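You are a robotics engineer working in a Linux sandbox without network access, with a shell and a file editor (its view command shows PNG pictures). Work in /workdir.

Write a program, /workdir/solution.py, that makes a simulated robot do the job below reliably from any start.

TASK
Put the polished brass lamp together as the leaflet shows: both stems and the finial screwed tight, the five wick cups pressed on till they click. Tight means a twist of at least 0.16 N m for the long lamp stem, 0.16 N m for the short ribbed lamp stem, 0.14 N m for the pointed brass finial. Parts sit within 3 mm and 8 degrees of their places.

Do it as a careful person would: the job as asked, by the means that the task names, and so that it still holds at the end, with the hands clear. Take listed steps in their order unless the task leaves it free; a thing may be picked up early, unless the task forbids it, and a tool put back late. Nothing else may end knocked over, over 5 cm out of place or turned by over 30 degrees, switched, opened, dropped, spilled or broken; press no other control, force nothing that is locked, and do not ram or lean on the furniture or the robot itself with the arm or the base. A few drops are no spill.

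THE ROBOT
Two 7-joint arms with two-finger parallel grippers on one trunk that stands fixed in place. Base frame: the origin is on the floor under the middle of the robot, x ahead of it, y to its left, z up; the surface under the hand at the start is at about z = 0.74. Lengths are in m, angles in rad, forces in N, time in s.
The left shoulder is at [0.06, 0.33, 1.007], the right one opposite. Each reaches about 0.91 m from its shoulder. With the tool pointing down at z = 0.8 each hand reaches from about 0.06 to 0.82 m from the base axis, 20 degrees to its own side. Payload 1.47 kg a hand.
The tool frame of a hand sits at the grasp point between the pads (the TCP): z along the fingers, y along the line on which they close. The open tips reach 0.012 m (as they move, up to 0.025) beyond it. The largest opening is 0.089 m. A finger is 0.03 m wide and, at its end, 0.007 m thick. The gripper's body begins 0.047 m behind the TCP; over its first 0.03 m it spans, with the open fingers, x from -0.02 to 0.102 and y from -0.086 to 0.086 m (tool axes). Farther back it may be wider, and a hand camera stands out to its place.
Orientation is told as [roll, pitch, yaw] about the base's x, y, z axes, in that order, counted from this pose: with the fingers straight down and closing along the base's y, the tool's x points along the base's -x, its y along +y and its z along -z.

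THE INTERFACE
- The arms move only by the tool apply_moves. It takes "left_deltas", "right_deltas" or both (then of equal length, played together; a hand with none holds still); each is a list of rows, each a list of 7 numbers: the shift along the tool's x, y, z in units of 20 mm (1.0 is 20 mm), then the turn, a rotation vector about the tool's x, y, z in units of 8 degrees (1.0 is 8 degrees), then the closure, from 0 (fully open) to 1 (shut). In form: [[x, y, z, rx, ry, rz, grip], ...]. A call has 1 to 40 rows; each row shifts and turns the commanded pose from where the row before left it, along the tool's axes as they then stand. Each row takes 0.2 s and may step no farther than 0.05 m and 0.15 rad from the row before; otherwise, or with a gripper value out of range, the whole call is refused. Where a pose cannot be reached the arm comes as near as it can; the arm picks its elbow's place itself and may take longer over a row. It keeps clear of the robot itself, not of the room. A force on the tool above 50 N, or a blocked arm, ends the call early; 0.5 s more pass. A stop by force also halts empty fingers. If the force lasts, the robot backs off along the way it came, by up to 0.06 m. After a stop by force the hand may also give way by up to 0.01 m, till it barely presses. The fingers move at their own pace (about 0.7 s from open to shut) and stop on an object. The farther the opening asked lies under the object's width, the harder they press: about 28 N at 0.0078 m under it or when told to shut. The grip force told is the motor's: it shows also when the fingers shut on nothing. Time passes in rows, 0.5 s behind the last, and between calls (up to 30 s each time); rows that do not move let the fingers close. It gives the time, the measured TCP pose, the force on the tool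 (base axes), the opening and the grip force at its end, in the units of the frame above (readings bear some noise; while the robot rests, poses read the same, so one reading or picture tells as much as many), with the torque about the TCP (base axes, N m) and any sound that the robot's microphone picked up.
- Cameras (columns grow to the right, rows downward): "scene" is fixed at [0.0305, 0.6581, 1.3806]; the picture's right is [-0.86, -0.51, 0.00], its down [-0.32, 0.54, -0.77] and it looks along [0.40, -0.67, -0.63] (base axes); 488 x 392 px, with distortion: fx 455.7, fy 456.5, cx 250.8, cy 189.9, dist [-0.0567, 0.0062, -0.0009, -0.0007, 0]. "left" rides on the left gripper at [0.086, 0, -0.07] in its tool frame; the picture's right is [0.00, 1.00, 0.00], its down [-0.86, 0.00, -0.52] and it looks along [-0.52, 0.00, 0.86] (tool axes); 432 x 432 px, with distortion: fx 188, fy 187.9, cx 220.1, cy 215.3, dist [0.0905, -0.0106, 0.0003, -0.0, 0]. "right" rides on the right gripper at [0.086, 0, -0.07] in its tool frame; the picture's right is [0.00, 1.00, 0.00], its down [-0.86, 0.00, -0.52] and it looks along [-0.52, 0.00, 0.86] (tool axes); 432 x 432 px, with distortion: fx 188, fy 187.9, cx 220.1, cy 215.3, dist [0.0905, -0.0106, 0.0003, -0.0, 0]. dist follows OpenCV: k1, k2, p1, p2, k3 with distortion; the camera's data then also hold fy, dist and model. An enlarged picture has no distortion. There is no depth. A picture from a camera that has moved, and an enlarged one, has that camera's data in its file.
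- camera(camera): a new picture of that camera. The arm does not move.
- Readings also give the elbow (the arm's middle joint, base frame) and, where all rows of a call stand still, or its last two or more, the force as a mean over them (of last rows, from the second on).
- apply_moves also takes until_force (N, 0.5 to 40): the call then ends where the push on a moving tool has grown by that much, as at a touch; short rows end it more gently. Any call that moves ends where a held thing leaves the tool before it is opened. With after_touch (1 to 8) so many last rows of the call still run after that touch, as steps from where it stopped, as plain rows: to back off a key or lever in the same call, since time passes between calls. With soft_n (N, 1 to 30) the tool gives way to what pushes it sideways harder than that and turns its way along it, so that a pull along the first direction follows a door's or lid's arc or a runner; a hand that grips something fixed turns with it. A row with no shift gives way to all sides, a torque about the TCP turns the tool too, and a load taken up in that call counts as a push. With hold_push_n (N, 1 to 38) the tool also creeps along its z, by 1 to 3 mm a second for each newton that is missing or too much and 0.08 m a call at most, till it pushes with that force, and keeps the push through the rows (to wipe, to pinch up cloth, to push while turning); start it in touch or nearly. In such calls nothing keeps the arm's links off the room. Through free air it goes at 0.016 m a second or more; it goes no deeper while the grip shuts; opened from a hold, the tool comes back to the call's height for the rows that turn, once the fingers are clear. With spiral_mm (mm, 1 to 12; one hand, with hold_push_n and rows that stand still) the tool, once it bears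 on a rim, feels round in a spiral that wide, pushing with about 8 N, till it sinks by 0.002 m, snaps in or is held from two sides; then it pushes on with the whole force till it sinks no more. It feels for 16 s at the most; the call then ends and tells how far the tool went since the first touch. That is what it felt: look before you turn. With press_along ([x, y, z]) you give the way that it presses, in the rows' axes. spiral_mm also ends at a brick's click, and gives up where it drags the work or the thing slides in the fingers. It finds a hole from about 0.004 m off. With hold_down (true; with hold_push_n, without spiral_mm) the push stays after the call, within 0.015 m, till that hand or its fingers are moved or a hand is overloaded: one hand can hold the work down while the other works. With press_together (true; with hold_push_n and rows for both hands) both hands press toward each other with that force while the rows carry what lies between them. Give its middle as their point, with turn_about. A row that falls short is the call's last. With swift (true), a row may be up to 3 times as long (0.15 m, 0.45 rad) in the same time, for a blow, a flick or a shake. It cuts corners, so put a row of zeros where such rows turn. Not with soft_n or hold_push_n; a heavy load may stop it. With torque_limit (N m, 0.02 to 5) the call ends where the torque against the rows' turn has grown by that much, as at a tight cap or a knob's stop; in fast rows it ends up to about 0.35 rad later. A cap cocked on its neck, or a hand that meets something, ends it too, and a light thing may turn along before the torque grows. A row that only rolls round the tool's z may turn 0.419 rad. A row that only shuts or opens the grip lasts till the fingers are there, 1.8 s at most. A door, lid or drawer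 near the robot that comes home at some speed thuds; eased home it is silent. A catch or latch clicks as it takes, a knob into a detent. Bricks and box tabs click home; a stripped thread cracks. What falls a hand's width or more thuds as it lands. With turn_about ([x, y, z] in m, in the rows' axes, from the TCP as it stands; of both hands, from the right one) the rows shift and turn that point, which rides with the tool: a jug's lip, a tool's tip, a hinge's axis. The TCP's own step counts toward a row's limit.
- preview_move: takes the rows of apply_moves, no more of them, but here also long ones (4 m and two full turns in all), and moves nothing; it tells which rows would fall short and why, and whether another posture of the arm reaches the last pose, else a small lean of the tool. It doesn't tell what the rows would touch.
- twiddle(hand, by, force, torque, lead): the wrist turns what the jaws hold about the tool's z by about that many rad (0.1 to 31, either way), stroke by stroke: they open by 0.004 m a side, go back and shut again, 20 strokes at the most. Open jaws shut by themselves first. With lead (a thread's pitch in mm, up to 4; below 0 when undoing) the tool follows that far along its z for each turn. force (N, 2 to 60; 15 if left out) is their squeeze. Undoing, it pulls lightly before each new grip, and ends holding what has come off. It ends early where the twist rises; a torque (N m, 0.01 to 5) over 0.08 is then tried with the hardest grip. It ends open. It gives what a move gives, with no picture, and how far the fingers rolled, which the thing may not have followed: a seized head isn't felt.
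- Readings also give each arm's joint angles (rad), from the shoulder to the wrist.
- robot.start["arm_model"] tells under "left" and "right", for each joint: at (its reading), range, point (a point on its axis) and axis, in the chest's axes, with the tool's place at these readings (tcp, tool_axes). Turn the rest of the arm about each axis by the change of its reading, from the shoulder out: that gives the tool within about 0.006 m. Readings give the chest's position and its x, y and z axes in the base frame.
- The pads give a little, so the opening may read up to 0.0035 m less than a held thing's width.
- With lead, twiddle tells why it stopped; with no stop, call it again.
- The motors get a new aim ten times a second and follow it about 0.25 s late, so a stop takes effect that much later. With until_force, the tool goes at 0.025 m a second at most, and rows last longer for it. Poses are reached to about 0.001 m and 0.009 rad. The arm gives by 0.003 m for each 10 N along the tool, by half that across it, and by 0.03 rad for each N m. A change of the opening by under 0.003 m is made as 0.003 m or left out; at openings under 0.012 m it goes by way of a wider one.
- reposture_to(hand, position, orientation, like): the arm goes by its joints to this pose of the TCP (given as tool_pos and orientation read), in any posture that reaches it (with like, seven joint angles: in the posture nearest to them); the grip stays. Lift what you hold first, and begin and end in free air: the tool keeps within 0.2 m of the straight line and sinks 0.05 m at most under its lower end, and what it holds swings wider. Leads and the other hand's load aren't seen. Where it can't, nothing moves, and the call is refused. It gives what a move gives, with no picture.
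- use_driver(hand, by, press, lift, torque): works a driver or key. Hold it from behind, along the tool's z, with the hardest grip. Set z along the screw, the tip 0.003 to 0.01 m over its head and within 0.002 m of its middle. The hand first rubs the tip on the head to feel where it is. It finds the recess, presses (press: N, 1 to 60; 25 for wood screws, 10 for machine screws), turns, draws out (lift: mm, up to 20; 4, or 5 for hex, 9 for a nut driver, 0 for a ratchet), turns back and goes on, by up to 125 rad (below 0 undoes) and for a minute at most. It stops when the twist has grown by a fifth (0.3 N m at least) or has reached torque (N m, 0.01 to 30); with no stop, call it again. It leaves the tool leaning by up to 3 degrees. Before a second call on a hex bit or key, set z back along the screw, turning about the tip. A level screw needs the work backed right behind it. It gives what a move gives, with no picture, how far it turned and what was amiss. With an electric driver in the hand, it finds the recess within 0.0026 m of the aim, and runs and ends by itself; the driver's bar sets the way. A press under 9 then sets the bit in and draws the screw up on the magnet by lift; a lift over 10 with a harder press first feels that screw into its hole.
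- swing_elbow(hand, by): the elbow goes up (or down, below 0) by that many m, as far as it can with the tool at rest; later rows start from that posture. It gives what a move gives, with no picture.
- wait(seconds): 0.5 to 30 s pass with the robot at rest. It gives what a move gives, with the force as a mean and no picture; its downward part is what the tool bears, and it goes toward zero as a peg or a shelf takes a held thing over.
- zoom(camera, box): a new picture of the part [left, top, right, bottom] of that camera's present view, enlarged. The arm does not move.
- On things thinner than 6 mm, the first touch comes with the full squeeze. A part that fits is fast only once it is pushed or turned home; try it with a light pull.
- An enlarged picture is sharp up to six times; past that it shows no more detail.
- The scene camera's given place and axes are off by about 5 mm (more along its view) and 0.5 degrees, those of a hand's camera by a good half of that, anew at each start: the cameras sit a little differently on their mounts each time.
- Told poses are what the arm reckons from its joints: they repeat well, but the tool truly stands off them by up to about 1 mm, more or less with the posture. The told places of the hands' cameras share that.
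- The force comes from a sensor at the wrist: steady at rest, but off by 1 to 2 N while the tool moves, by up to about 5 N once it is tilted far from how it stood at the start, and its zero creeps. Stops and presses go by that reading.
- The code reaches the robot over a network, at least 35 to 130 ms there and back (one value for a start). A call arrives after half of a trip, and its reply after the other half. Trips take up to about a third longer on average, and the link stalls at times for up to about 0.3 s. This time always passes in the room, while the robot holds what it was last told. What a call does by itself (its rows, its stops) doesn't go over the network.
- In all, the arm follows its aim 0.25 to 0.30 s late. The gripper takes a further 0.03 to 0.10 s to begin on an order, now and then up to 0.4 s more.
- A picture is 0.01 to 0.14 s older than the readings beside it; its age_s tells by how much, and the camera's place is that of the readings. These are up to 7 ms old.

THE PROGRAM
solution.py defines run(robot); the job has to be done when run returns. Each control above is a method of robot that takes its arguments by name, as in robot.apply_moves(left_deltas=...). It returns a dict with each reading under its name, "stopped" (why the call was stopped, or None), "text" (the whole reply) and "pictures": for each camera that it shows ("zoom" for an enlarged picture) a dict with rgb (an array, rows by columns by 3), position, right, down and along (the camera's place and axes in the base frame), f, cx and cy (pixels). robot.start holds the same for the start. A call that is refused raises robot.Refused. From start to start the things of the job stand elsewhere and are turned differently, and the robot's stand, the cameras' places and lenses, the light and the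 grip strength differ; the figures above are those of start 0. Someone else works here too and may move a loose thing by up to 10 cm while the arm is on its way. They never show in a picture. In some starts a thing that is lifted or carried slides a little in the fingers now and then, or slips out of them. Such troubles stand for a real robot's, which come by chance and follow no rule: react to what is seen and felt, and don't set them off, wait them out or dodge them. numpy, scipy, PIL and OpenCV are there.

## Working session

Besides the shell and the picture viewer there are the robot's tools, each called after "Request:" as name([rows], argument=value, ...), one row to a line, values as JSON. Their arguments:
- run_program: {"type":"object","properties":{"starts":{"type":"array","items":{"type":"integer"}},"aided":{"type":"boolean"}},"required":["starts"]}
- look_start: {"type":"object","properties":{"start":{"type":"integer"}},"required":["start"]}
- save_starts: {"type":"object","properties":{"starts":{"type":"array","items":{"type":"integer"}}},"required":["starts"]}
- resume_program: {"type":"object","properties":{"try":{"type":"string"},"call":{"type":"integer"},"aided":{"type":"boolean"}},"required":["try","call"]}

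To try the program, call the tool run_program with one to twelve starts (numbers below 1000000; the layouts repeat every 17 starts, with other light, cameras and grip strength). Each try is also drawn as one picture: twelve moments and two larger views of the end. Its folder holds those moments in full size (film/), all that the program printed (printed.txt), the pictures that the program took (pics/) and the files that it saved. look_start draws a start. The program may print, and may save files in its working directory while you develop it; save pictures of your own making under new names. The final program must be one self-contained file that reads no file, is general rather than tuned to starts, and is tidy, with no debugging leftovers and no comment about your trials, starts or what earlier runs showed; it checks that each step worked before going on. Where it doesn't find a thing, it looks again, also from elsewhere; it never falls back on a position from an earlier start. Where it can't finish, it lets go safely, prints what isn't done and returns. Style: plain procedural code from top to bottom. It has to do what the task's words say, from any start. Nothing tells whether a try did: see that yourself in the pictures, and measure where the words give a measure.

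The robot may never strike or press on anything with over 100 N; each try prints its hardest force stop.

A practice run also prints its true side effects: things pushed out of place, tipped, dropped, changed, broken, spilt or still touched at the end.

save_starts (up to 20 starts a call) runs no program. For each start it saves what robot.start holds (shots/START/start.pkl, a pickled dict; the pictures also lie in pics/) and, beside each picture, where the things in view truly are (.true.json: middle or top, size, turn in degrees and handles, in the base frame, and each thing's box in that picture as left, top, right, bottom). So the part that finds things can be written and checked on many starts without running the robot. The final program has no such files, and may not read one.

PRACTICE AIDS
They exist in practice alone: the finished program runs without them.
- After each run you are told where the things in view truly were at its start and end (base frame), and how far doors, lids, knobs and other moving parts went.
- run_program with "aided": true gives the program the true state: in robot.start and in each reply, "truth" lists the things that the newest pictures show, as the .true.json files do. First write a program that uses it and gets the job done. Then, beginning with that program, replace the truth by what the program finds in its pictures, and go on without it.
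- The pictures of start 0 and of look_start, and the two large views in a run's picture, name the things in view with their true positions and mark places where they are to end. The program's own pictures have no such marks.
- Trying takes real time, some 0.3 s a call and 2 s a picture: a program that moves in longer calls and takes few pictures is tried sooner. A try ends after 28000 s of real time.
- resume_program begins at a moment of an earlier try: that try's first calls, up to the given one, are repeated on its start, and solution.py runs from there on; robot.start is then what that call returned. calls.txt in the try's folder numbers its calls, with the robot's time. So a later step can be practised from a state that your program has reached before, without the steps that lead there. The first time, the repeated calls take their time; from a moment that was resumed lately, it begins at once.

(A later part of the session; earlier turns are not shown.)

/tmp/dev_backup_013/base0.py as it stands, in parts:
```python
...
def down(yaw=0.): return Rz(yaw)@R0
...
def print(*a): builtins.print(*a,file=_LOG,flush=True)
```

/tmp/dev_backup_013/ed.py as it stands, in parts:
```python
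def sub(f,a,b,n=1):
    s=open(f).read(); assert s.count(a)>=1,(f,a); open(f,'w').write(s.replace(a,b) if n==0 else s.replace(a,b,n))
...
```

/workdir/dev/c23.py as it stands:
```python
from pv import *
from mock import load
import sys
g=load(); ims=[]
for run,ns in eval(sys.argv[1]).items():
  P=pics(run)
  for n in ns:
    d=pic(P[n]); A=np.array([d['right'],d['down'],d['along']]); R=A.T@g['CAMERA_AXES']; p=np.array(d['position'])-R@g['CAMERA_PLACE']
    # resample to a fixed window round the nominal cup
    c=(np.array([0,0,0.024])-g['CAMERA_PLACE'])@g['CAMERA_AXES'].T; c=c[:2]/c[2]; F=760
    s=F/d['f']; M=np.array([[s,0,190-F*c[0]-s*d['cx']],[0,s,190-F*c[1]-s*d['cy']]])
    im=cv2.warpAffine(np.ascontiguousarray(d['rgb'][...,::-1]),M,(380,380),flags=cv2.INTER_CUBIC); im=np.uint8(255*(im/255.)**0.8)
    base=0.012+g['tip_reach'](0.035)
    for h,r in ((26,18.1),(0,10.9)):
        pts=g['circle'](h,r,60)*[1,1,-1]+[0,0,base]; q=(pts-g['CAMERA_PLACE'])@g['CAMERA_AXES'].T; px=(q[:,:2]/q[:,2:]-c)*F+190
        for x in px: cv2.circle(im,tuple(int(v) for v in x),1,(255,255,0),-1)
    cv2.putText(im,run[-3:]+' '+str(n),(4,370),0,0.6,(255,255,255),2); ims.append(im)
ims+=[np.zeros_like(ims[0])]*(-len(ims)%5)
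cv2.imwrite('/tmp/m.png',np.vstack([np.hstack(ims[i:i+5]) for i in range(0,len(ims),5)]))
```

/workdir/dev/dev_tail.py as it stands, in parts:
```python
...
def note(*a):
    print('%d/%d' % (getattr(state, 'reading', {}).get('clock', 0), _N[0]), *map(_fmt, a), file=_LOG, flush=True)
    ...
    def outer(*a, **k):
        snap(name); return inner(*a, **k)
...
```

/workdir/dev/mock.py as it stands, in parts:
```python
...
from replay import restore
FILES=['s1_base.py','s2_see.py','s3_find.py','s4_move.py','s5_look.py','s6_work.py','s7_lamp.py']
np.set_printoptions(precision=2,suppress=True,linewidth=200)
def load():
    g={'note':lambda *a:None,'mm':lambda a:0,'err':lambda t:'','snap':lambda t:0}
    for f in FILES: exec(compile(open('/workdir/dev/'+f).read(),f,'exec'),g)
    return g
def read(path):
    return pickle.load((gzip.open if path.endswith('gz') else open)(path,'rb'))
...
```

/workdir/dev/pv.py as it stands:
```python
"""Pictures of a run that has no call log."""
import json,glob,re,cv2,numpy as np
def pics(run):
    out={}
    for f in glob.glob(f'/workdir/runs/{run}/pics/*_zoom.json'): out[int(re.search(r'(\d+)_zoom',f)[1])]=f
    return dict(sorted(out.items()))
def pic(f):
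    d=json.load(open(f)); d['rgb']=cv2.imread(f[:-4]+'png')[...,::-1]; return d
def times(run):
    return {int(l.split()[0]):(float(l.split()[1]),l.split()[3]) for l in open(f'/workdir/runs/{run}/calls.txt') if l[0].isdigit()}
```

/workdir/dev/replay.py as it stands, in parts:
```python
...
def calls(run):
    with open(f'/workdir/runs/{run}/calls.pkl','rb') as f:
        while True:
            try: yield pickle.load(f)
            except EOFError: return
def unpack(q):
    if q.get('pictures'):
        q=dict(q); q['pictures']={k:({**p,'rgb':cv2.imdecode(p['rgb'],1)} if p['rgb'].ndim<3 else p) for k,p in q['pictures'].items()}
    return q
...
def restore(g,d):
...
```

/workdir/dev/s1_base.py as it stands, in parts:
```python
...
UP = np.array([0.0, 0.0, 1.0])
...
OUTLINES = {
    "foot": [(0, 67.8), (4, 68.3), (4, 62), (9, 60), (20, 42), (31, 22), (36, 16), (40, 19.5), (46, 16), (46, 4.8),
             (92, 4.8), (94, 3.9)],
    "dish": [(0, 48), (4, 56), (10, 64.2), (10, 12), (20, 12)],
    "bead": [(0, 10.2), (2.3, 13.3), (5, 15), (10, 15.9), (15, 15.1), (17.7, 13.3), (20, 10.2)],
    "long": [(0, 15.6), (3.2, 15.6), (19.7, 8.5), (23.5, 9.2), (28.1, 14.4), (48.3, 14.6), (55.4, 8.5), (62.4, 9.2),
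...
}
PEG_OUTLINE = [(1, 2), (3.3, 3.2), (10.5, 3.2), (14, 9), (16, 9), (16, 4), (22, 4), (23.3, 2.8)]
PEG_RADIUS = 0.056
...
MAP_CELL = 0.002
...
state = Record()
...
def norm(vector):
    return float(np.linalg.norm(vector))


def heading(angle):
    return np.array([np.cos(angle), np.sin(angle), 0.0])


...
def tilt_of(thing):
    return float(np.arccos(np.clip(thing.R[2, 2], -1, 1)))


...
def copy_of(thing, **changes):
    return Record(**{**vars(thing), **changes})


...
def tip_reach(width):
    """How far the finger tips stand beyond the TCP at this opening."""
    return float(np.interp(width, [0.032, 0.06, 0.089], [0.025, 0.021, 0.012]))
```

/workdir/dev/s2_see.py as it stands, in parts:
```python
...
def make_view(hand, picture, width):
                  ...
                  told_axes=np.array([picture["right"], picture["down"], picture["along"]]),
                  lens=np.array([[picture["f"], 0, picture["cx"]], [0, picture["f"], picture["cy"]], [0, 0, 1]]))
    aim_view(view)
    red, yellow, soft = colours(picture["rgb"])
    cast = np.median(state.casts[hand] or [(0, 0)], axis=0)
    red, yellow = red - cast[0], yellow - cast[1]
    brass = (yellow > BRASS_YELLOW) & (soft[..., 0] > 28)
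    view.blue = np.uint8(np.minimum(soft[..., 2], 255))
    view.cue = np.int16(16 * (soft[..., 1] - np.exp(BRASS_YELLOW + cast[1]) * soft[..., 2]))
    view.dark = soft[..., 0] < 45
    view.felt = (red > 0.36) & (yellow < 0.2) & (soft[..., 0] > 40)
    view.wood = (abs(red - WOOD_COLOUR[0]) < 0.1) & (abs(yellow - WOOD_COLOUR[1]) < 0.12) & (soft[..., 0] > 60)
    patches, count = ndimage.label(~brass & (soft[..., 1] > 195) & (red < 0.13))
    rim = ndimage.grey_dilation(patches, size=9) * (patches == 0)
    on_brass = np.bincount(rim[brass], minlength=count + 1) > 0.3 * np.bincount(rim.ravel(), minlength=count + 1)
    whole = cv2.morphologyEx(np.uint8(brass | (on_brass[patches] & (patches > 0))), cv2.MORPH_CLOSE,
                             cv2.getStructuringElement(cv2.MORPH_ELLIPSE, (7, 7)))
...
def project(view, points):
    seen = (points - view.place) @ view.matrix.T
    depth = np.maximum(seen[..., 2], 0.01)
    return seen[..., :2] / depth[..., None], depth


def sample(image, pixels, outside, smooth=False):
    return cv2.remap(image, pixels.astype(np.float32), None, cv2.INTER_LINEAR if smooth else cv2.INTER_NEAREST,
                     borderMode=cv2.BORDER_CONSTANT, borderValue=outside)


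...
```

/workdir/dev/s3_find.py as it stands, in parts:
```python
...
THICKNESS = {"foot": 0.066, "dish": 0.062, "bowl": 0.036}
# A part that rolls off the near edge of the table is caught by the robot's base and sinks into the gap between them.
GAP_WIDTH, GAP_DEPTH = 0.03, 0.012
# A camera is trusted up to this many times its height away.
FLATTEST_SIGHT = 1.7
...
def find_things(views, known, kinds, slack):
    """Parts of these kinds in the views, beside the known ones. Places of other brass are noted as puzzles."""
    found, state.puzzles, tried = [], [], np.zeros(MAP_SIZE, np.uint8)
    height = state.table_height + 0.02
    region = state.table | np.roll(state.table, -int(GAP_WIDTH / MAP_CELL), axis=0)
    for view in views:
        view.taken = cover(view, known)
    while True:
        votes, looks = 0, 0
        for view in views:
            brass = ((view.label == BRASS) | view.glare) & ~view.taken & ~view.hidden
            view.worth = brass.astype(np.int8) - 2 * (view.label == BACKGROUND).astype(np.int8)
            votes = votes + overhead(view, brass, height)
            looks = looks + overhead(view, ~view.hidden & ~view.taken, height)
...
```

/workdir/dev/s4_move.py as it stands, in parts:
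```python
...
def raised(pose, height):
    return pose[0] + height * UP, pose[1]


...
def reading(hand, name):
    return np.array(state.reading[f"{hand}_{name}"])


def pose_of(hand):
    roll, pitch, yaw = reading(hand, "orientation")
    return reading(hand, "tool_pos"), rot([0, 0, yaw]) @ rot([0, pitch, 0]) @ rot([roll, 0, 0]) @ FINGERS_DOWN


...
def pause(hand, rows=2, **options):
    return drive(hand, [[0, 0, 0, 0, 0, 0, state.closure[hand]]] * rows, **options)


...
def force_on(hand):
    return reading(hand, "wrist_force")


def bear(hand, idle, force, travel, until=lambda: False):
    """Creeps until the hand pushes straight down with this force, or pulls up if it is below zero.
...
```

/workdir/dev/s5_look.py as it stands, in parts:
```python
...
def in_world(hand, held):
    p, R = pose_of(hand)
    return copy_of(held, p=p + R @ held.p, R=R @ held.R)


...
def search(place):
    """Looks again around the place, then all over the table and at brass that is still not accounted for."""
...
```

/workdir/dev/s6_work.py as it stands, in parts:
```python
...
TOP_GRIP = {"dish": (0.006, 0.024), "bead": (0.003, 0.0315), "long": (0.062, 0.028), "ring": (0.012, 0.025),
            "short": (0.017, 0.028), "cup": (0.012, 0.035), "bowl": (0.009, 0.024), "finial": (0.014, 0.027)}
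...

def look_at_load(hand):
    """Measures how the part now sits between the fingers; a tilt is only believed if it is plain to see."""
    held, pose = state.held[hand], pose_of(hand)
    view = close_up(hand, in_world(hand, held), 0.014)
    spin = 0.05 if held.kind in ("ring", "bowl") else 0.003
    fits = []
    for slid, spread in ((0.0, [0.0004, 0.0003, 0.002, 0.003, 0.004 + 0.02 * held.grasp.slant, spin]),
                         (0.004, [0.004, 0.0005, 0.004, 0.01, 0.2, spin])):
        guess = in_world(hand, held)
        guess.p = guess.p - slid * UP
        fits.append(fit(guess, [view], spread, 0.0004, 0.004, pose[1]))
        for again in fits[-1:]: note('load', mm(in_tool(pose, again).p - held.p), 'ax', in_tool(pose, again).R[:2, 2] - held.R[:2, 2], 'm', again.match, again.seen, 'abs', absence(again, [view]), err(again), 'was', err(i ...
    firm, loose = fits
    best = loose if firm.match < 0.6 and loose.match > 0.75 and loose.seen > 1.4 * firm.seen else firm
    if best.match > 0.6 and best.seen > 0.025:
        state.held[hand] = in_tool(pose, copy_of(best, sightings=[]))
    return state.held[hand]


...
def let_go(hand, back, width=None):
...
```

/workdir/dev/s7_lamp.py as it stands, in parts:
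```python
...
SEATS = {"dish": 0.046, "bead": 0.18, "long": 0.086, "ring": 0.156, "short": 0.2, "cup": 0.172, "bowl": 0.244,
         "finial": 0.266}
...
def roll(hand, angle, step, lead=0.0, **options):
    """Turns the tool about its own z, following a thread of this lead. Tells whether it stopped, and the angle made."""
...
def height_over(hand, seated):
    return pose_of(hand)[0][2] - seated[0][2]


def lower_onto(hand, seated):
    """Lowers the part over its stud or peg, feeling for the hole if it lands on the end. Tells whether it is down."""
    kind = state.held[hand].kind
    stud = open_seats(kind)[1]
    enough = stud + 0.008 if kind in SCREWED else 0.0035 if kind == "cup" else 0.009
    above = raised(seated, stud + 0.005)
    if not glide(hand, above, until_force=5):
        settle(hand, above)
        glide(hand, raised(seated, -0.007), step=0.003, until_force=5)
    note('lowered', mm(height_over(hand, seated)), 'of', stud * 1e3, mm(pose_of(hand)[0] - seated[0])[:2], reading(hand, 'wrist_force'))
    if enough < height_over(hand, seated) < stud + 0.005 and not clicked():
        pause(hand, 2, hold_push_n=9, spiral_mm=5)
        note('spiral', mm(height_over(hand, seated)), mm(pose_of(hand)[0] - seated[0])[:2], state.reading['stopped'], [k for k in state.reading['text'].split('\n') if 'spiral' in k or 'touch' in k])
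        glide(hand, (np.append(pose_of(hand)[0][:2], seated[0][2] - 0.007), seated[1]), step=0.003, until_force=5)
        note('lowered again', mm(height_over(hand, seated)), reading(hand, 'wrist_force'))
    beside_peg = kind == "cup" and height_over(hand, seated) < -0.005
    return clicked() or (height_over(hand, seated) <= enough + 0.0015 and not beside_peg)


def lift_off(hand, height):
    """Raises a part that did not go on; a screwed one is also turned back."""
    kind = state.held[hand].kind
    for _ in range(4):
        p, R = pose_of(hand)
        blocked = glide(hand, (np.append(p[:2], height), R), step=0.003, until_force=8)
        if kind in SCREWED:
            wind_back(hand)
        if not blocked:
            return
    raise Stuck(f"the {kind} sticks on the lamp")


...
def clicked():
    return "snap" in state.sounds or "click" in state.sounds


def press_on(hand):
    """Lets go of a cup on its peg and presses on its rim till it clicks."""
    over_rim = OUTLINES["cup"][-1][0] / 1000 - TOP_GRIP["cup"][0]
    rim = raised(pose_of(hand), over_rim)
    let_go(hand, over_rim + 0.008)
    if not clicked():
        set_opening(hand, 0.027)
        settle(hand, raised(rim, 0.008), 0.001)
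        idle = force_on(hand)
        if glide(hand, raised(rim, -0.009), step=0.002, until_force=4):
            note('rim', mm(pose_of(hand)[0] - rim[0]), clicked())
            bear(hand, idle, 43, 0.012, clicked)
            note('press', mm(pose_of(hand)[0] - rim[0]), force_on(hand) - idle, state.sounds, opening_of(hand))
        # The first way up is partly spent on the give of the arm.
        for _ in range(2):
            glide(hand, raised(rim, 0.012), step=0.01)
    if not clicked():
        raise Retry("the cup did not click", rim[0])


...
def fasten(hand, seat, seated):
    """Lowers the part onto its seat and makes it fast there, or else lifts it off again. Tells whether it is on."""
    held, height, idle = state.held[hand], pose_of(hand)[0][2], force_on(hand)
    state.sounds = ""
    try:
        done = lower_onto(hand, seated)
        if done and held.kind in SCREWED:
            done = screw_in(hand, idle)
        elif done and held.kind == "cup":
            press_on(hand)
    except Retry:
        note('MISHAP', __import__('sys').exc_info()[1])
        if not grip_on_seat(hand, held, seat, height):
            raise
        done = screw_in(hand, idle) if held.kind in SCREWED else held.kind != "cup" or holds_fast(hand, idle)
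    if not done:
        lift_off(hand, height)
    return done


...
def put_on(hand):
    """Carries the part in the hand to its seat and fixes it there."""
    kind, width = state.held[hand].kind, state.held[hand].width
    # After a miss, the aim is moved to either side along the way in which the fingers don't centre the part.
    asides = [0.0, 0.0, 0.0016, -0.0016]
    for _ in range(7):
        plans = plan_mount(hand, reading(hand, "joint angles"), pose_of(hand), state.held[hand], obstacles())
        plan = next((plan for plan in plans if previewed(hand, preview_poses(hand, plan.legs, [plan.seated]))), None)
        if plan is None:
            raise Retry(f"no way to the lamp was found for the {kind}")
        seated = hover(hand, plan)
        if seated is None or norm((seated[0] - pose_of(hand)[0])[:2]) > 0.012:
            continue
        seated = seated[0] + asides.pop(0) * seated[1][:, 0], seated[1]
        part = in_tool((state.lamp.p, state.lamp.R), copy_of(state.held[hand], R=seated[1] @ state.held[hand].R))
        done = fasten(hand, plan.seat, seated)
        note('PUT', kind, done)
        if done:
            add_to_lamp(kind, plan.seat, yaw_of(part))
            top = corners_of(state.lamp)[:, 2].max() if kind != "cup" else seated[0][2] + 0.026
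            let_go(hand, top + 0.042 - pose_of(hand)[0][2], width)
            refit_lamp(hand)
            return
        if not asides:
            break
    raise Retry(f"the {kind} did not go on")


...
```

View /tmp/m.png

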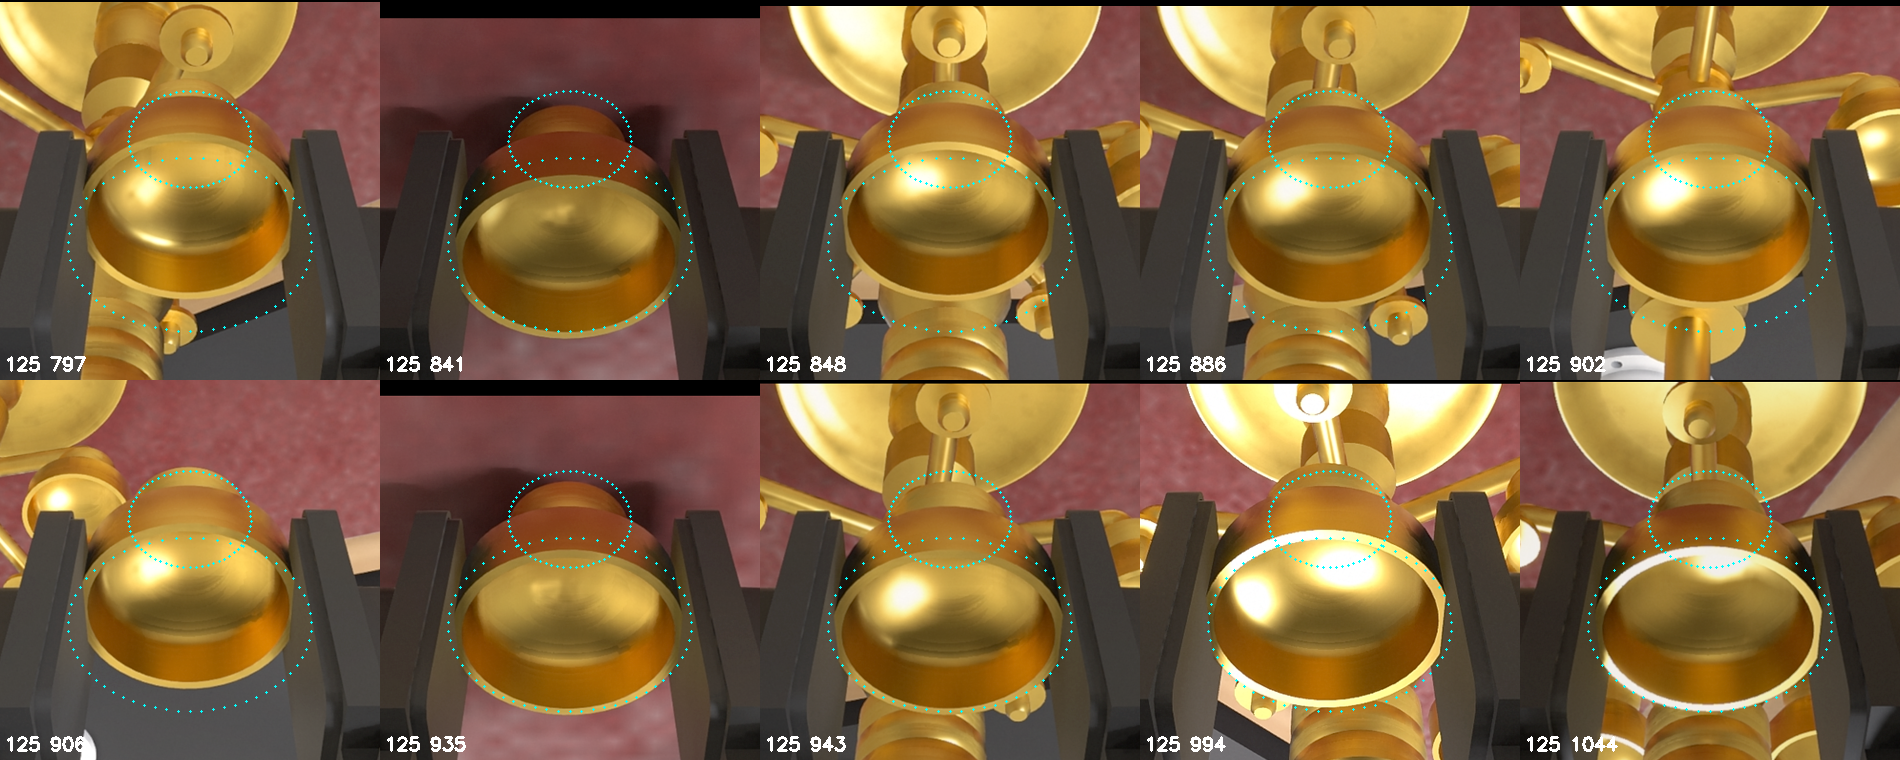

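```bash
cd /workdir/dev; cat > c24.py <<'E'
from va import *
import os
g=load(); st=g['state']; data=[]
for run in sorted(os.path.basename(r) for r in glob.glob('/workdir/runs/01[69]_start*')):
    snaps=sorted(glob.glob(f'/workdir/runs/{run}/snap_*.gz'))
    if not snaps: continue
    restore(g,read(snaps[0])); last=None; prev=None
    for i,(n,k,q) in enumerate(calls(run)):
        if 'left_tool_pos' in q: last=q
        if n=='zoom' and prev!='zoom' and q.get('truth'):
            h=k['camera']; st.reading.update({a:b for a,b in last.items() if a!='pictures'}); p,R=g['pose_of'](h)
            cups=[t for t in q['truth'] if t['name']=='small wick cup' and np.linalg.norm(np.array(t['centre'])-p)<0.04]
            if cups and 0.03<last[h+'_grip_width']<0.038 and R[2,2]<-0.99 and cups[0].get('tilt',0)<8 and p[2]>0.82:
                pic=unpack(q)['pictures']['zoom']; v=g['make_view'](h,pic,last[h+'_grip_width']); v.rgb=pic['rgb']
                data.append((run,i,v,np.array(cups[0]['centre'])-[0,0,0.013],(p,R),cups[0].get('tilt',0)))
        prev=n
pickle.dump(data,open('/tmp/cups.pkl','wb')); print(len(data))
print(sorted(np.round([(d[4][0][2]-d[3][2]-0.0366)*1e3 for d in data],1))[-25:])
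E
time python3 c24.py
```

```text
221
[np.float64(0.0), np.float64(-0.0), np.float64(0.0), np.float64(0.1), np.float64(0.1), np.float64(0.1), np.float64(0.1), np.float64(0.1), np.float64(0.1), np.float64(0.2), np.float64(0.2), np.float64(0.2), np.float64(0.2), np.float64(0.2), np.float64(0.2), np.float64(0.2), np.float64(0.3), np.float64(0.3), np.float64(0.4), np.float64(0.5), np.float64(0.7), np.float64(0.8), np.float64(0.9), np.float64(1.5), np.float64(2.6)]
real	0m12.638s
user	0m5.719s
sys	0m2.434s
```

```bash
cd /workdir/dev; cat > c25.py <<'E'
from va import *
import pv
g=load(); st=g['state']
def scores(view,p,R,slides,asides=(0,)):
    ang=np.concatenate([np.linspace(-0.9,0.9,25),np.pi+np.linspace(-0.9,0.9,25)])
    ring=np.outer(np.cos(ang),R[:,0])+np.outer(np.sin(ang),R[:,1]); out=np.zeros((len(slides),len(asides)))
    for i,s in enumerate(slides):
        for j,a in enumerate(asides):
            pts=p+(0.026-s)*g['UP']+a*R[:,0]+np.array([0.0155,0.0175,0.0195])[:,None,None]*ring
            b=np.log(g['sample'](view.blue,g['project'](view,pts)[0],0,True)+10.0)
            out[i,j]=np.clip(b[1]-np.maximum(b[0],b[2]),-0.1,0.3).mean()
    return out
S=np.arange(-0.004,0.0141,0.0005); A=np.arange(-0.004,0.0041,0.0005)
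if __name__=='__main__':
    data=pickle.load(open('/tmp/cups.pkl','rb')); res=[]
    for run,i,v,p,(tp,R),tilt in data:
        sc=scores(v,p,R,S,A); k,j=np.unravel_index(sc.argmax(),sc.shape); s1=sc[:,8]
        res.append((S[k]*1e3,A[j]*1e3,sc.max(),S[s1.argmax()]*1e3,s1.max(),tilt))
    res=np.array(res); print(np.percentile(res,[0,2,10,50,90,98,100],axis=0))
    st.mount={h:np.zeros(6) for h in g['HANDS']}; st.casts={h:[] for h in g['HANDS']}
    for run,ns in {'022_start125':[797,841,848,886,902,906,935,943,994,1044],'022_start122':[798,806,817,830,843,857,862,882,890]}.items():
        P=pv.pics(run)
        for n in ns:
            d=pv.pic(P[n]); Ax=np.array([d['right'],d['down'],d['along']]); R=Ax.T@g['CAMERA_AXES']; p=np.array(d['position'])-R@g['CAMERA_PLACE']
            v=g['make_view']('left',d,0.035); sc=scores(v,p+R[:,2]*0.0366,R,S,A); k,j=np.unravel_index(sc.argmax(),sc.shape); s1=sc[:,8]
            print(run,n,np.round([S[k]*1e3,A[j]*1e3,sc.max(),S[s1.argmax()]*1e3,s1.max()],2))
E
python3 c25.py; python3 c23.py "{'022_start122':[798,806,817,830,843,857,862,882,890,938]}"
```

```text
[[-4.   -4.    0.   -4.   -0.01  0.  ]
 [-4.   -4.    0.   -4.    0.    0.  ]
 [-4.   -2.5   0.04 -1.    0.01  0.  ]
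 [ 0.5   0.    0.12  0.5   0.11  0.  ]
 [ 3.5   2.5   0.26  2.    0.26  1.  ]
 [11.5   3.5   0.3  12.8   0.3   4.  ]
 [14.    4.    0.3  14.    0.3   7.  ]]
022_start125 797 [6.   0.   0.09 6.   0.09]
022_start125 841 [3.5  2.   0.05 5.5  0.02]
022_start125 848 [ 9.   -4.    0.09  3.5   0.04]
022_start125 886 [ 7.5  -3.    0.09  5.    0.08]
022_start125 902 [14.    1.    0.09  5.    0.04]
022_start125 906 [11.5   4.    0.04  4.5   0.02]
022_start125 935 [13.   -4.    0.09  6.    0.03]
022_start125 943 [13.   -3.5   0.07 10.    0.06]
022_start125 994 [0.   1.5  0.27 1.   0.24]
022_start125 1044 [ 3.   -4.    0.25  0.    0.1 ]
022_start122 798 [-2.5   2.5   0.28 -0.5   0.23]
022_start122 806 [5.   1.   0.27 6.   0.27]
022_start122 817 [4.   1.5  0.24 5.5  0.19]
022_start122 830 [3.   2.   0.24 4.5  0.2 ]
022_start122 843 [2.5  2.5  0.15 4.5  0.12]
022_start122 857 [2.5  2.   0.11 4.   0.08]
022_start122 862 [ 7.   -4.    0.06  4.    0.04]
022_start122 882 [-2.5   2.5   0.09 -0.5   0.08]
022_start122 890 [-1.5   1.    0.07 -0.5   0.06]
```

View /tmp/m.png

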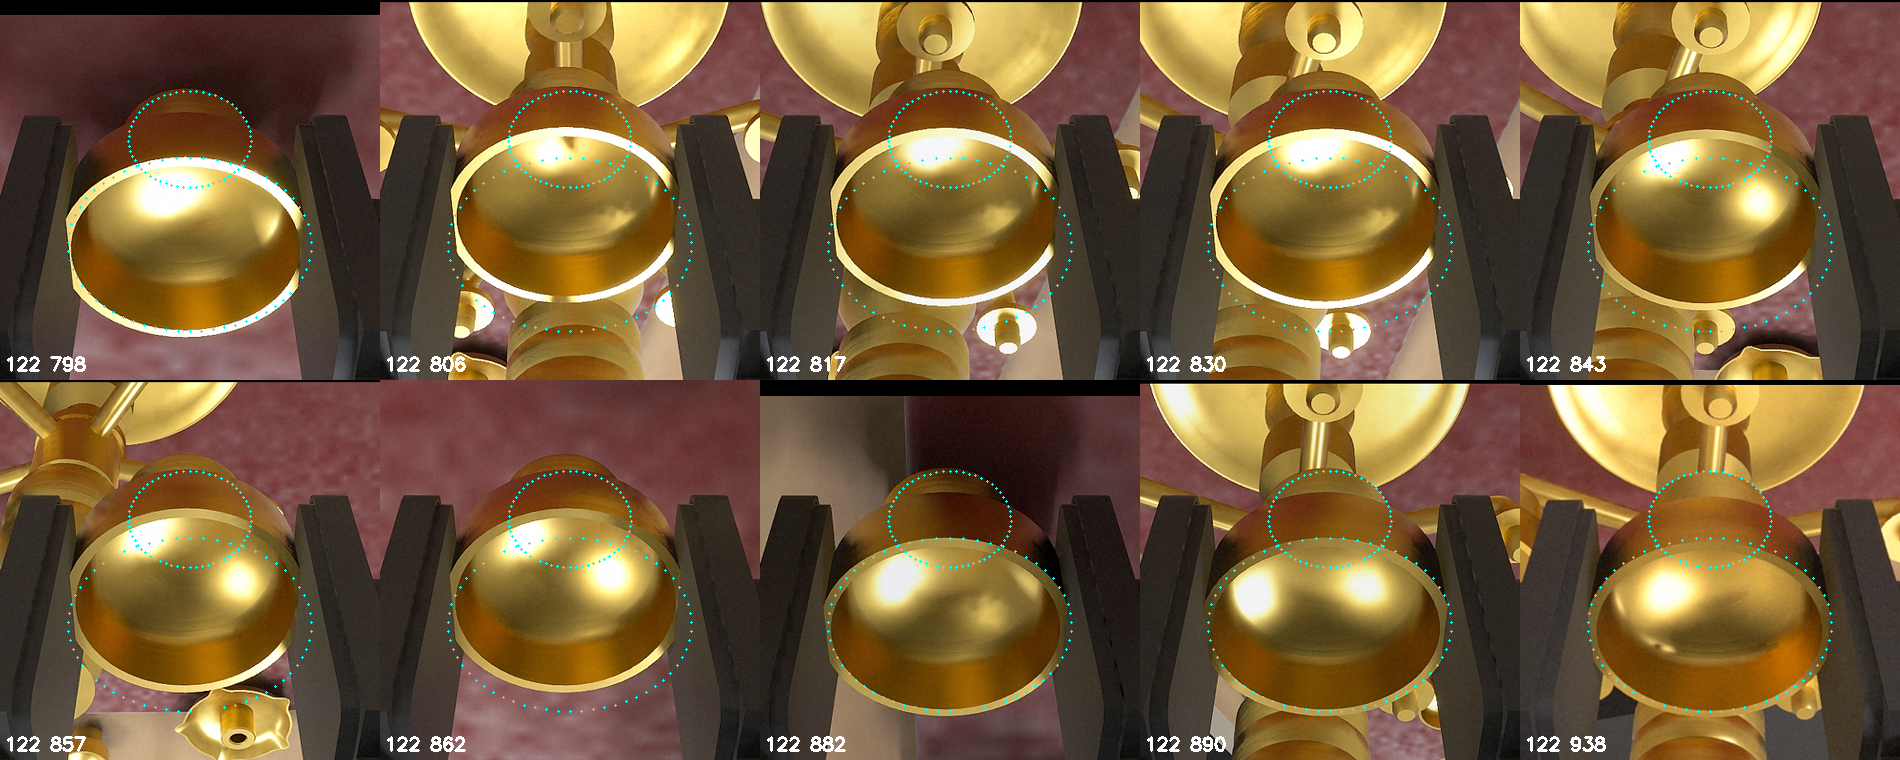

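```bash
cd /workdir/dev; cat > c26.py <<'E'
from va import *
import pv
g=load(); st=g['state']
data=pickle.load(open('/tmp/cups.pkl','rb'))
st.mount={h:np.zeros(6) for h in g['HANDS']}; st.casts={h:[] for h in g['HANDS']}; extra=[]
for run,ns in {'022_start125':[797,841,848,886,902,906,935,943,994,1044],'022_start122':[798,806,817,830,843,857,862,882,890]}.items():
    P=pv.pics(run)
    for n in ns:
        d=pv.pic(P[n]); Ax=np.array([d['right'],d['down'],d['along']]); R=Ax.T@g['CAMERA_AXES']; p=np.array(d['position'])-R@g['CAMERA_PLACE']
        v=g['make_view']('left',d,0.035); v.rgb=d['rgb']; extra.append((run,n,v,p+R[:,2]*0.0366,(p,R),0))
S=np.arange(-0.005,0.0121,0.0005)
def scores(view,im,p,R,radii,cap):
    a=np.linspace(-0.8,0.8,25); out=[]
    for s in S:
        t=[]
        for ang,(rim,wall) in ((a,radii[0]),(a+np.pi,radii[1])):
            ring=np.outer(np.cos(ang),R[:,0])+np.outer(np.sin(ang),R[:,1])
            pts=p+(0.026-s)*g['UP']+np.array([rim,wall])[:,None,None]*1e-3*ring
            b=g['sample'](im,g['project'](view,pts)[0],0,True); t.append(np.clip(b[0]-b[1],-cap,cap).mean())
        out.append(min(t)+0.5*sum(t))
    return np.array(out)
for d in data+extra:
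    red,yellow,soft=g['colours'](d[2].rgb); d[2].ch={'green':np.log(soft[...,1]),'blue':np.log(soft[...,2]),'pale':-red,'gb':np.log(soft[...,1]+soft[...,2])}
for ch,cap in (('green',.3),('blue',.5),('pale',.15),('gb',.4),('gb',.8)):
  for radii in (((17.2,19),(17.4,15.6)),((17.4,18.8),(17.3,15.9))):
    f=lambda d:scores(d[2],d[2].ch[ch],d[3],d[4][1],radii,cap)
    sc=[f(d) for d in data]; e=np.array([S[s.argmax()] for s in sc])*1e3; q=np.array([s.max()/cap for s in sc])
    print(ch,cap,radii[0],np.percentile(e,[0,2,10,50,90,98,100]),'q',np.percentile(q,[0,10,50]),[float(round(S[f(d).argmax()]*1e3,1)) for d in extra])
E
python3 c26.py
```

```text
green 0.3 (17.2, 19) [-5.  -5.  -1.  -0.   1.5  2.  11. ] q [0.   1.26 2.  ] [6.5, -0.5, 7.0, 4.5, 4.0, 4.5, -1.0, -1.0, 1.5, -0.0, -0.5, 6.5, 6.0, 5.5, 5.0, 4.0, 4.0, -0.5, -0.5]
green 0.3 (17.4, 18.8) [-5.  -5.  -1.   0.5  1.5  2.  11. ] q [0.   1.09 1.99] [6.5, -1.0, 7.0, 4.5, 4.5, 4.5, -0.0, -0.0, 1.5, -0.0, -0.5, 6.5, 6.0, 5.5, 5.0, 4.0, 4.0, -0.5, -0.5]
blue 0.5 (17.2, 19) [-5.  -5.  -1.5 -0.   1.   2.   3. ] q [0.   0.93 2.  ] [6.0, -2.5, 3.5, 4.5, 4.0, 4.0, -1.5, -1.0, 1.5, -0.0, -0.0, 6.5, 6.0, 5.5, 5.0, 5.5, 4.0, -0.5, -0.5]
blue 0.5 (17.4, 18.8) [-5.  -5.  -1.   0.5  1.5  2.   3. ] q [0.   0.86 2.  ] [6.0, -3.0, 3.5, 4.5, 4.0, 4.0, -2.5, -3.0, 1.5, -0.0, -0.0, 6.5, 6.0, 6.0, 5.0, 4.5, 4.0, -0.5, -0.5]
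pale 0.15 (17.2, 19) [-5.  -5.  -0.5  0.5  1.5  2.5  3.5] q [0.   0.71 1.91] [6.5, -4.0, 7.0, 4.5, 4.0, 3.5, -1.0, -1.0, 1.5, -0.0, -0.5, 6.5, 6.0, 5.5, 5.0, 5.5, 5.0, -0.5, -0.5]
pale 0.15 (17.4, 18.8) [-5.  -5.  -0.5  0.5  1.5  2.5  3.5] q [0.   0.67 1.91] [6.5, -4.0, 7.0, 4.5, 4.0, 3.0, -3.0, -3.0, 1.5, -0.0, -0.5, 6.5, 6.0, 5.5, 5.0, 5.0, 5.0, -0.5, -0.5]
gb 0.4 (17.2, 19) [-5.  -5.  -1.  -0.   1.5  2.   3. ] q [0.   1.18 2.  ] [6.0, -0.5, 7.0, 4.5, 4.0, 4.5, -1.0, -1.0, 1.5, -0.0, -0.5, 6.5, 6.0, 5.5, 5.0, 4.0, 4.0, -0.5, -0.5]
gb 0.4 (17.4, 18.8) [-5.  -5.  -1.   0.5  1.5  2.   3. ] q [0.   1.02 2.  ] [6.0, -1.0, 7.0, 4.5, 4.5, 4.5, -0.0, -0.0, 1.5, -0.0, -0.5, 6.5, 6.0, 6.0, 5.0, 4.0, 4.0, -0.5, -0.5]
gb 0.8 (17.2, 19) [-5.  -5.  -1.   0.5  1.5  2.  11. ] q [0.   0.84 1.83] [6.0, -1.0, 6.5, 4.5, 4.0, 4.5, -1.0, -1.0, 1.5, -0.0, -0.5, 6.5, 6.0, 5.5, 5.0, 4.0, 4.0, -0.5, -0.5]
gb 0.8 (17.4, 18.8) [-5.  -5.  -1.   0.5  1.5  2.  11.5] q [0.   0.71 1.77] [6.5, -1.0, 6.5, 4.5, 4.5, 4.5, -0.5, -0.0, 1.5, -0.0, -0.5, 6.5, 6.0, 5.5, 5.0, 4.5, 4.0, -0.5, -0.5]
```

```bash
cd /workdir/dev; python3 - <<'E'
import glob,re
for f in sorted(glob.glob('../runs/019_start*/dev.txt'))+['../runs/021_start110/dev.txt']:
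    L=open(f).read().split('\n'); kind=None; buf=[]
    for l in L:
        w=l.split()
        if len(w)<3: continue
        if w[1]=='PICK': kind=w[3]
        if w[1] in('lowered','spiral'): buf.append(' '.join(w[1:5] if w[1]=='spiral' else w[1:4])+('*' if 'stopped in' in l else ''))
        if w[1]=='PUT': buf.append(w[3])
        if w[1]=='lamp' and buf:
            x,y=map(float,re.search(r'\[(.*?)\]',l)[1].split())
            if (x*x+y*y)**.5>5 or 'False' in buf: print(f[8:20],w[0],kind,'|'.join(buf),(x,y),w[5])
            buf=[]
E
```

```text
019_start102 930/712 cup lowered 5.1 of|spiral -0.8 [-4.3 3.6]|lowered again -0.7|True (4.4, 11.7) -0.174
019_start107 997/896 cup lowered 4.7 of|spiral -1.1 [2.2 -6.1]|lowered again -0.9|True (12.7, 1.6) -0.225
019_start107 1133/999 cup lowered 4.1 of|spiral -2 [5.9 1.9]|lowered again -1.8|True (12.3, -4.7) -0.162
019_start110 852/695 short lowered 7.5 of|False (-0.7, 0.4) -0.01
019_start110 877/711 short lowered 7.5 of|False (-0.3, 0.1) -0.001
019_start110 901/726 short lowered 8.2 of|False (-2.5, 0.1) -0.01
019_start110 927/745 short lowered 7.8 of|False (0.2, 1.2) -0.002
019_start110 1358/1125 cup lowered 14.4 of|False (-0.5, -0.3) 0.001
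019_start110 1368/1135 cup lowered 13.9 of|False (-0.3, 0.2) 0.022
019_start110 1379/1146 cup lowered 13.9 of|False (0.4, 0.4) 0.05
019_start110 1389/1159 cup lowered 14 of|False (0.0, -0.5) 0.027
019_start110 1433/1202 cup lowered 14 of|False (-0.1, -0.0) 0.044
019_start110 1443/1212 cup lowered 13.7 of|False (0.0, -0.1) 0.06
019_start110 1455/1223 cup lowered 14 of|False (0.1, 0.5) 0.063
019_start110 1465/1236 cup lowered 13.9 of|False (-0.4, -0.9) 0.023
019_start110 1510/1281 cup lowered 13.7 of|False (0.3, 0.1) 0.027
019_start110 1520/1291 cup lowered 13.8 of|False (-0.3, -0.0) -0.018
019_start110 1531/1302 cup lowered 13.8 of|False (0.5, -0.1) 0.009
019_start110 1541/1315 cup lowered 14.1 of|False (-0.5, -0.3) 0.042
019_start110 1582/1356 cup lowered 14.9 of|False (-0.0, -0.5) 0.001
019_start110 1592/1366 cup lowered 14.9 of|False (-0.0, 0.0) -0.006
019_start110 1603/1378 cup lowered 14.9 of|False (-0.2, 0.2) 0.008
019_start110 1614/1391 cup lowered 14.7 of|False (-0.0, -0.2) 0.047
019_start110 1657/1434 cup lowered 13.8 of|False (0.5, 0.1) -0.003
019_start110 1667/1444 cup lowered 13.8 of|False (-0.1, -0.4) -0.007
019_start110 1677/1455 cup lowered 14 of|False (-0.2, 0.4) 0.002
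019_start110 1685/1464 cup lowered 14.5 of|False (-0.2, -0.8) 0.021
019_start110 1728/1508 cup lowered 14 of|False (0.1, -0.1) 0.003
019_start110 1738/1518 cup lowered 13.9 of|False (-0.1, 0.1) 0.005
019_start110 1748/1528 cup lowered 13.9 of|False (-0.0, -0.1) 0.001
019_start110 1758/1541 cup lowered 14.1 of|False (-0.1, -0.2) 0.018
019_start110 1801/1584 cup lowered 13.8 of|False (0.3, -0.3) 0.007
019_start110 1811/1594 cup lowered 13.7 of|False (-0.3, 0.1) 0.003
019_start110 1820/1604 cup lowered 13.7 of|False (0.5, -0.1) 0.011
019_start110 1831/1617 cup lowered 13.8 of|False (-0.5, -0.5) 0.017
019_start110 1875/1660 cup lowered 14.1 of|False (-0.1, -0.3) -0.009
019_start110 1885/1670 cup lowered 14.2 of|False (0.1, 0.2) -0.008
019_start110 1896/1681 cup lowered 14.1 of|False (0.3, 0.2) 0.016
019_start110 1903/1690 cup lowered 14.4 of|False (-0.6, -0.4) 0.022
019_start116 1014/798 cup lowered 3.9 of|spiral 2.6 [-0.4 -4.3]|lowered again 4|True (11.0, 0.6) -0.177
019_start116 1205/934 cup lowered 4 of|spiral -1.3 [-1.9 1.3]|lowered again -0.7|True (-3.0, 5.3) -0.051
019_start117 439/373 bead lowered 25.8 of|spiral -2.8 [-1.8 7.1]|lowered again -2.9|True (-2.2, 5.7) -0.052
019_start117 862/671 cup lowered 5.1 of|spiral -0.5 [0.9 5.1]|lowered again -0|True (2.6, 7.3) -0.063
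019_start117 936/717 cup lowered 4.1 of|spiral -1 [6.8 -2.5]|lowered again -0.7|True (0.2, 10.4) -0.221
019_start118 961/802 cup lowered 4.7 of|spiral -0.1 [1.7 -5.8]|lowered again 0.2|True (-5.1, 8.2) -0.26
019_start118 1033/851 cup lowered 4.1 of|spiral -0.5 [1 6.3]|lowered again -0.1|True (-15.9, 6.8) -0.321
```

```bash
cd /workdir/dev; mkdir -p bak22; cp s*.py bak22/; cat > e5.py <<'E'
from ed import *
sub('s2_see.py','''    view.cue = ''','''    view.pale = np.uint8(np.minimum(soft[..., 1:].mean(2), 255))
    view.cue = ''')
sub('s6_work.py','''def look_at_load(hand):''','''def rim_drop(view, cup):
    """How far an upright cup has slid down, told by its rim, which shows even in front of other brass.

    The rim is paler than the outer wall on the camera's side, and than the inner wall on the far side.
    """
    drops = np.arange(-0.008, 0.012, 0.0005)
    middles = cup.p + (CUP_HEIGHT - drops)[:, None, None] * UP
    towards = np.arctan2(*(view.place - cup.p)[1::-1])
    contrasts = []
    for side, radii in ((0, (0.0172, 0.019)), (np.pi, (0.0174, 0.0156))):
        arc = np.array([heading(towards + side + angle) for angle in np.linspace(-0.8, 0.8, 25)])
        rim, wall = (sample(view.pale, project(view, middles + radius * arc)[0], 1, True) for radius in radii)
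        contrasts.append(np.clip(np.log(rim / wall), -0.4, 0.4).mean(1))
    score = np.min(contrasts, axis=0) + np.mean(contrasts, axis=0)
    drop = drops[score.argmax()]
    return drop if score.max() > 0.25 and abs(drop) > 0.0022 else 0.0


def look_at_load(hand):''')
sub('s6_work.py','''    spin = 0.05 if held''','''    if held.kind == "cup" and tilt_of(in_world(hand, held)) < 0.1:
        held = state.held[hand] = copy_of(held, p=held.p - rim_drop(view, in_world(hand, held)) * UP @ pose[1])
        note('rim drop', mm(held.p), err(in_world(hand, held)))
    spin = 0.05 if held''')
sub('s1_base.py','''PEG_OUTLINE =''','''CUP_HEIGHT = OUTLINES["cup"][-1][0] / 1000
PEG_OUTLINE =''')
sub('s7_lamp.py','''    over_rim = OUTLINES["cup"][-1][0] / 1000 - TOP_GRIP["cup"][0]
    rim = raised(pose_of(hand), over_rim)
    let_go(hand, over_rim + 0.008)
''','''    p, R = pose_of(hand)
    rim = np.append(p[:2], state.lamp.p[2] + SEATS["cup"] + 0.001 + CUP_HEIGHT + tip_reach(0.027)), R
    let_go(hand, rim[0][2] + 0.008 - p[2])
''')
sub('s7_lamp.py','seated[0][2] + 0.026','seated[0][2] + CUP_HEIGHT')
sub('s7_lamp.py','''def lower_onto(hand, seated):
    """Lowers the part over its stud or peg, feeling for the hole if it lands on the end. Tells whether it is down."""
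''','''def lower_onto(hand, seated, idle):
    """Lowers the part over its stud or peg. Tells whether it is down.

    If it lands on the end, it is first given a push; if that does not help, the hand feels round for the hole.
    """
''')
sub('s7_lamp.py','''    if enough < height_over(hand, seated) < stud + 0.005 and not clicked():
        pause(hand, 2, hold''','''    if enough < height_over(hand, seated) < stud + 0.005 and not clicked():
        bear(hand, idle, 9, height_over(hand, seated) + 0.004, clicked)
        note('pushed', mm(height_over(hand, seated)), mm(pose_of(hand)[0] - seated[0])[:2], force_on(hand) - idle)
    if enough < height_over(hand, seated) < stud + 0.005 and not clicked():
        pause(hand, 2, hold''')
sub('s7_lamp.py','done = lower_onto(hand, seated)','done = lower_onto(hand, seated, idle)')
sub('s3_find.py','''# A part that rolls off the near edge of the table is caught by the robot's base and sinks into the gap between them.
GAP_WIDTH, GAP_DEPTH = 0.03, 0.012
''','''# A part that rolls off the near edge of the table ends on the robot's base, or sinks into the gap before it.
GAP_DEPTH = 0.012
''')
sub('s3_find.py','''    region = state.table | np.roll(state.table, -int(GAP_WIDTH / MAP_CELL), axis=0)
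''','''    table_and_base = np.maximum.accumulate(state.table[::-1])[::-1]
    region = table_and_base if state.surveyed else state.table
''')
E
python3 e5.py; grep -n "lower_onto" mock.py
cat > c27.py <<'E'
from va import *
import pv
g=load(); st=g['state']
# the rim on logged views
data=pickle.load(open('/tmp/cups.pkl','rb')); out={}
for run,i,v,p,pose,tilt in data: v.pale=np.uint8(np.minimum(g['colours'](v.rgb)[2][...,1:].mean(2),255))
for s in (0,0.004,0.007,-0.006):
    e=np.array([g['rim_drop'](v,g['new_thing']('cup',p+[0,0,s],np.eye(3))) for run,i,v,p,pose,tilt in data])*1e3
    print(s,'zero',(e==0).mean(),np.percentile(e[e!=0],[0,2,10,50,90,98,100]),(e!=0).sum())
# the first survey and the searches of 127, from its pictures
restore(g,read('/workdir/runs/019_start110/snap_0971_search.gz'))
P=pv.pics('022_start127'); ns=list(P); pans=[]; k=0
while k+5<len(ns):
    if ns[k+5]-ns[k]==5 and np.allclose(pv.pic(P[ns[k]])['position'],pv.pic(P[ns[k+5]])['position'],atol=1e-3): pans.append(ns[k:k+6]); k+=6
    else: k+=1
print([p[0] for p in pans]); pickle.dump(pans,open('/tmp/pans.pkl','wb'))
T=pv.times('022_start127'); Z=[c for c,v in T.items() if v[1]=='zoom']; print([(n,c) for n,c in zip(ns,Z) if n in [p[0] for p in pans]][14:24])
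E
python3 c27.py
```

```text
74:    g['lower_onto']=lower; g['press_on']=lambda *a:True; g['absence']=lambda *a:0; st.sounds=''; st.surveyed=TrueTraceback (most recent call last):
  File "/workdir/dev/c27.py", line 8, in <module>
    e=np.array([g['rim_drop'](v,g['new_thing']('cup',p+[0,0,s],np.eye(3))) for run,i,v,p,pose,tilt in data])*1e3
                                ~~~~~~~~~~~~~~^^^^^^^^^^^^^^^^^^^^^^^^^^^
  File "s1_base.py", line 152, in new_thing
    return Record(kind=kind, shape=state.shapes[kind], p=np.array(p, float), R=R, level=False)
                                   ^^^^^^^^^^^^
AttributeError: 'types.SimpleNamespace' object has no attribute 'shapes'
```

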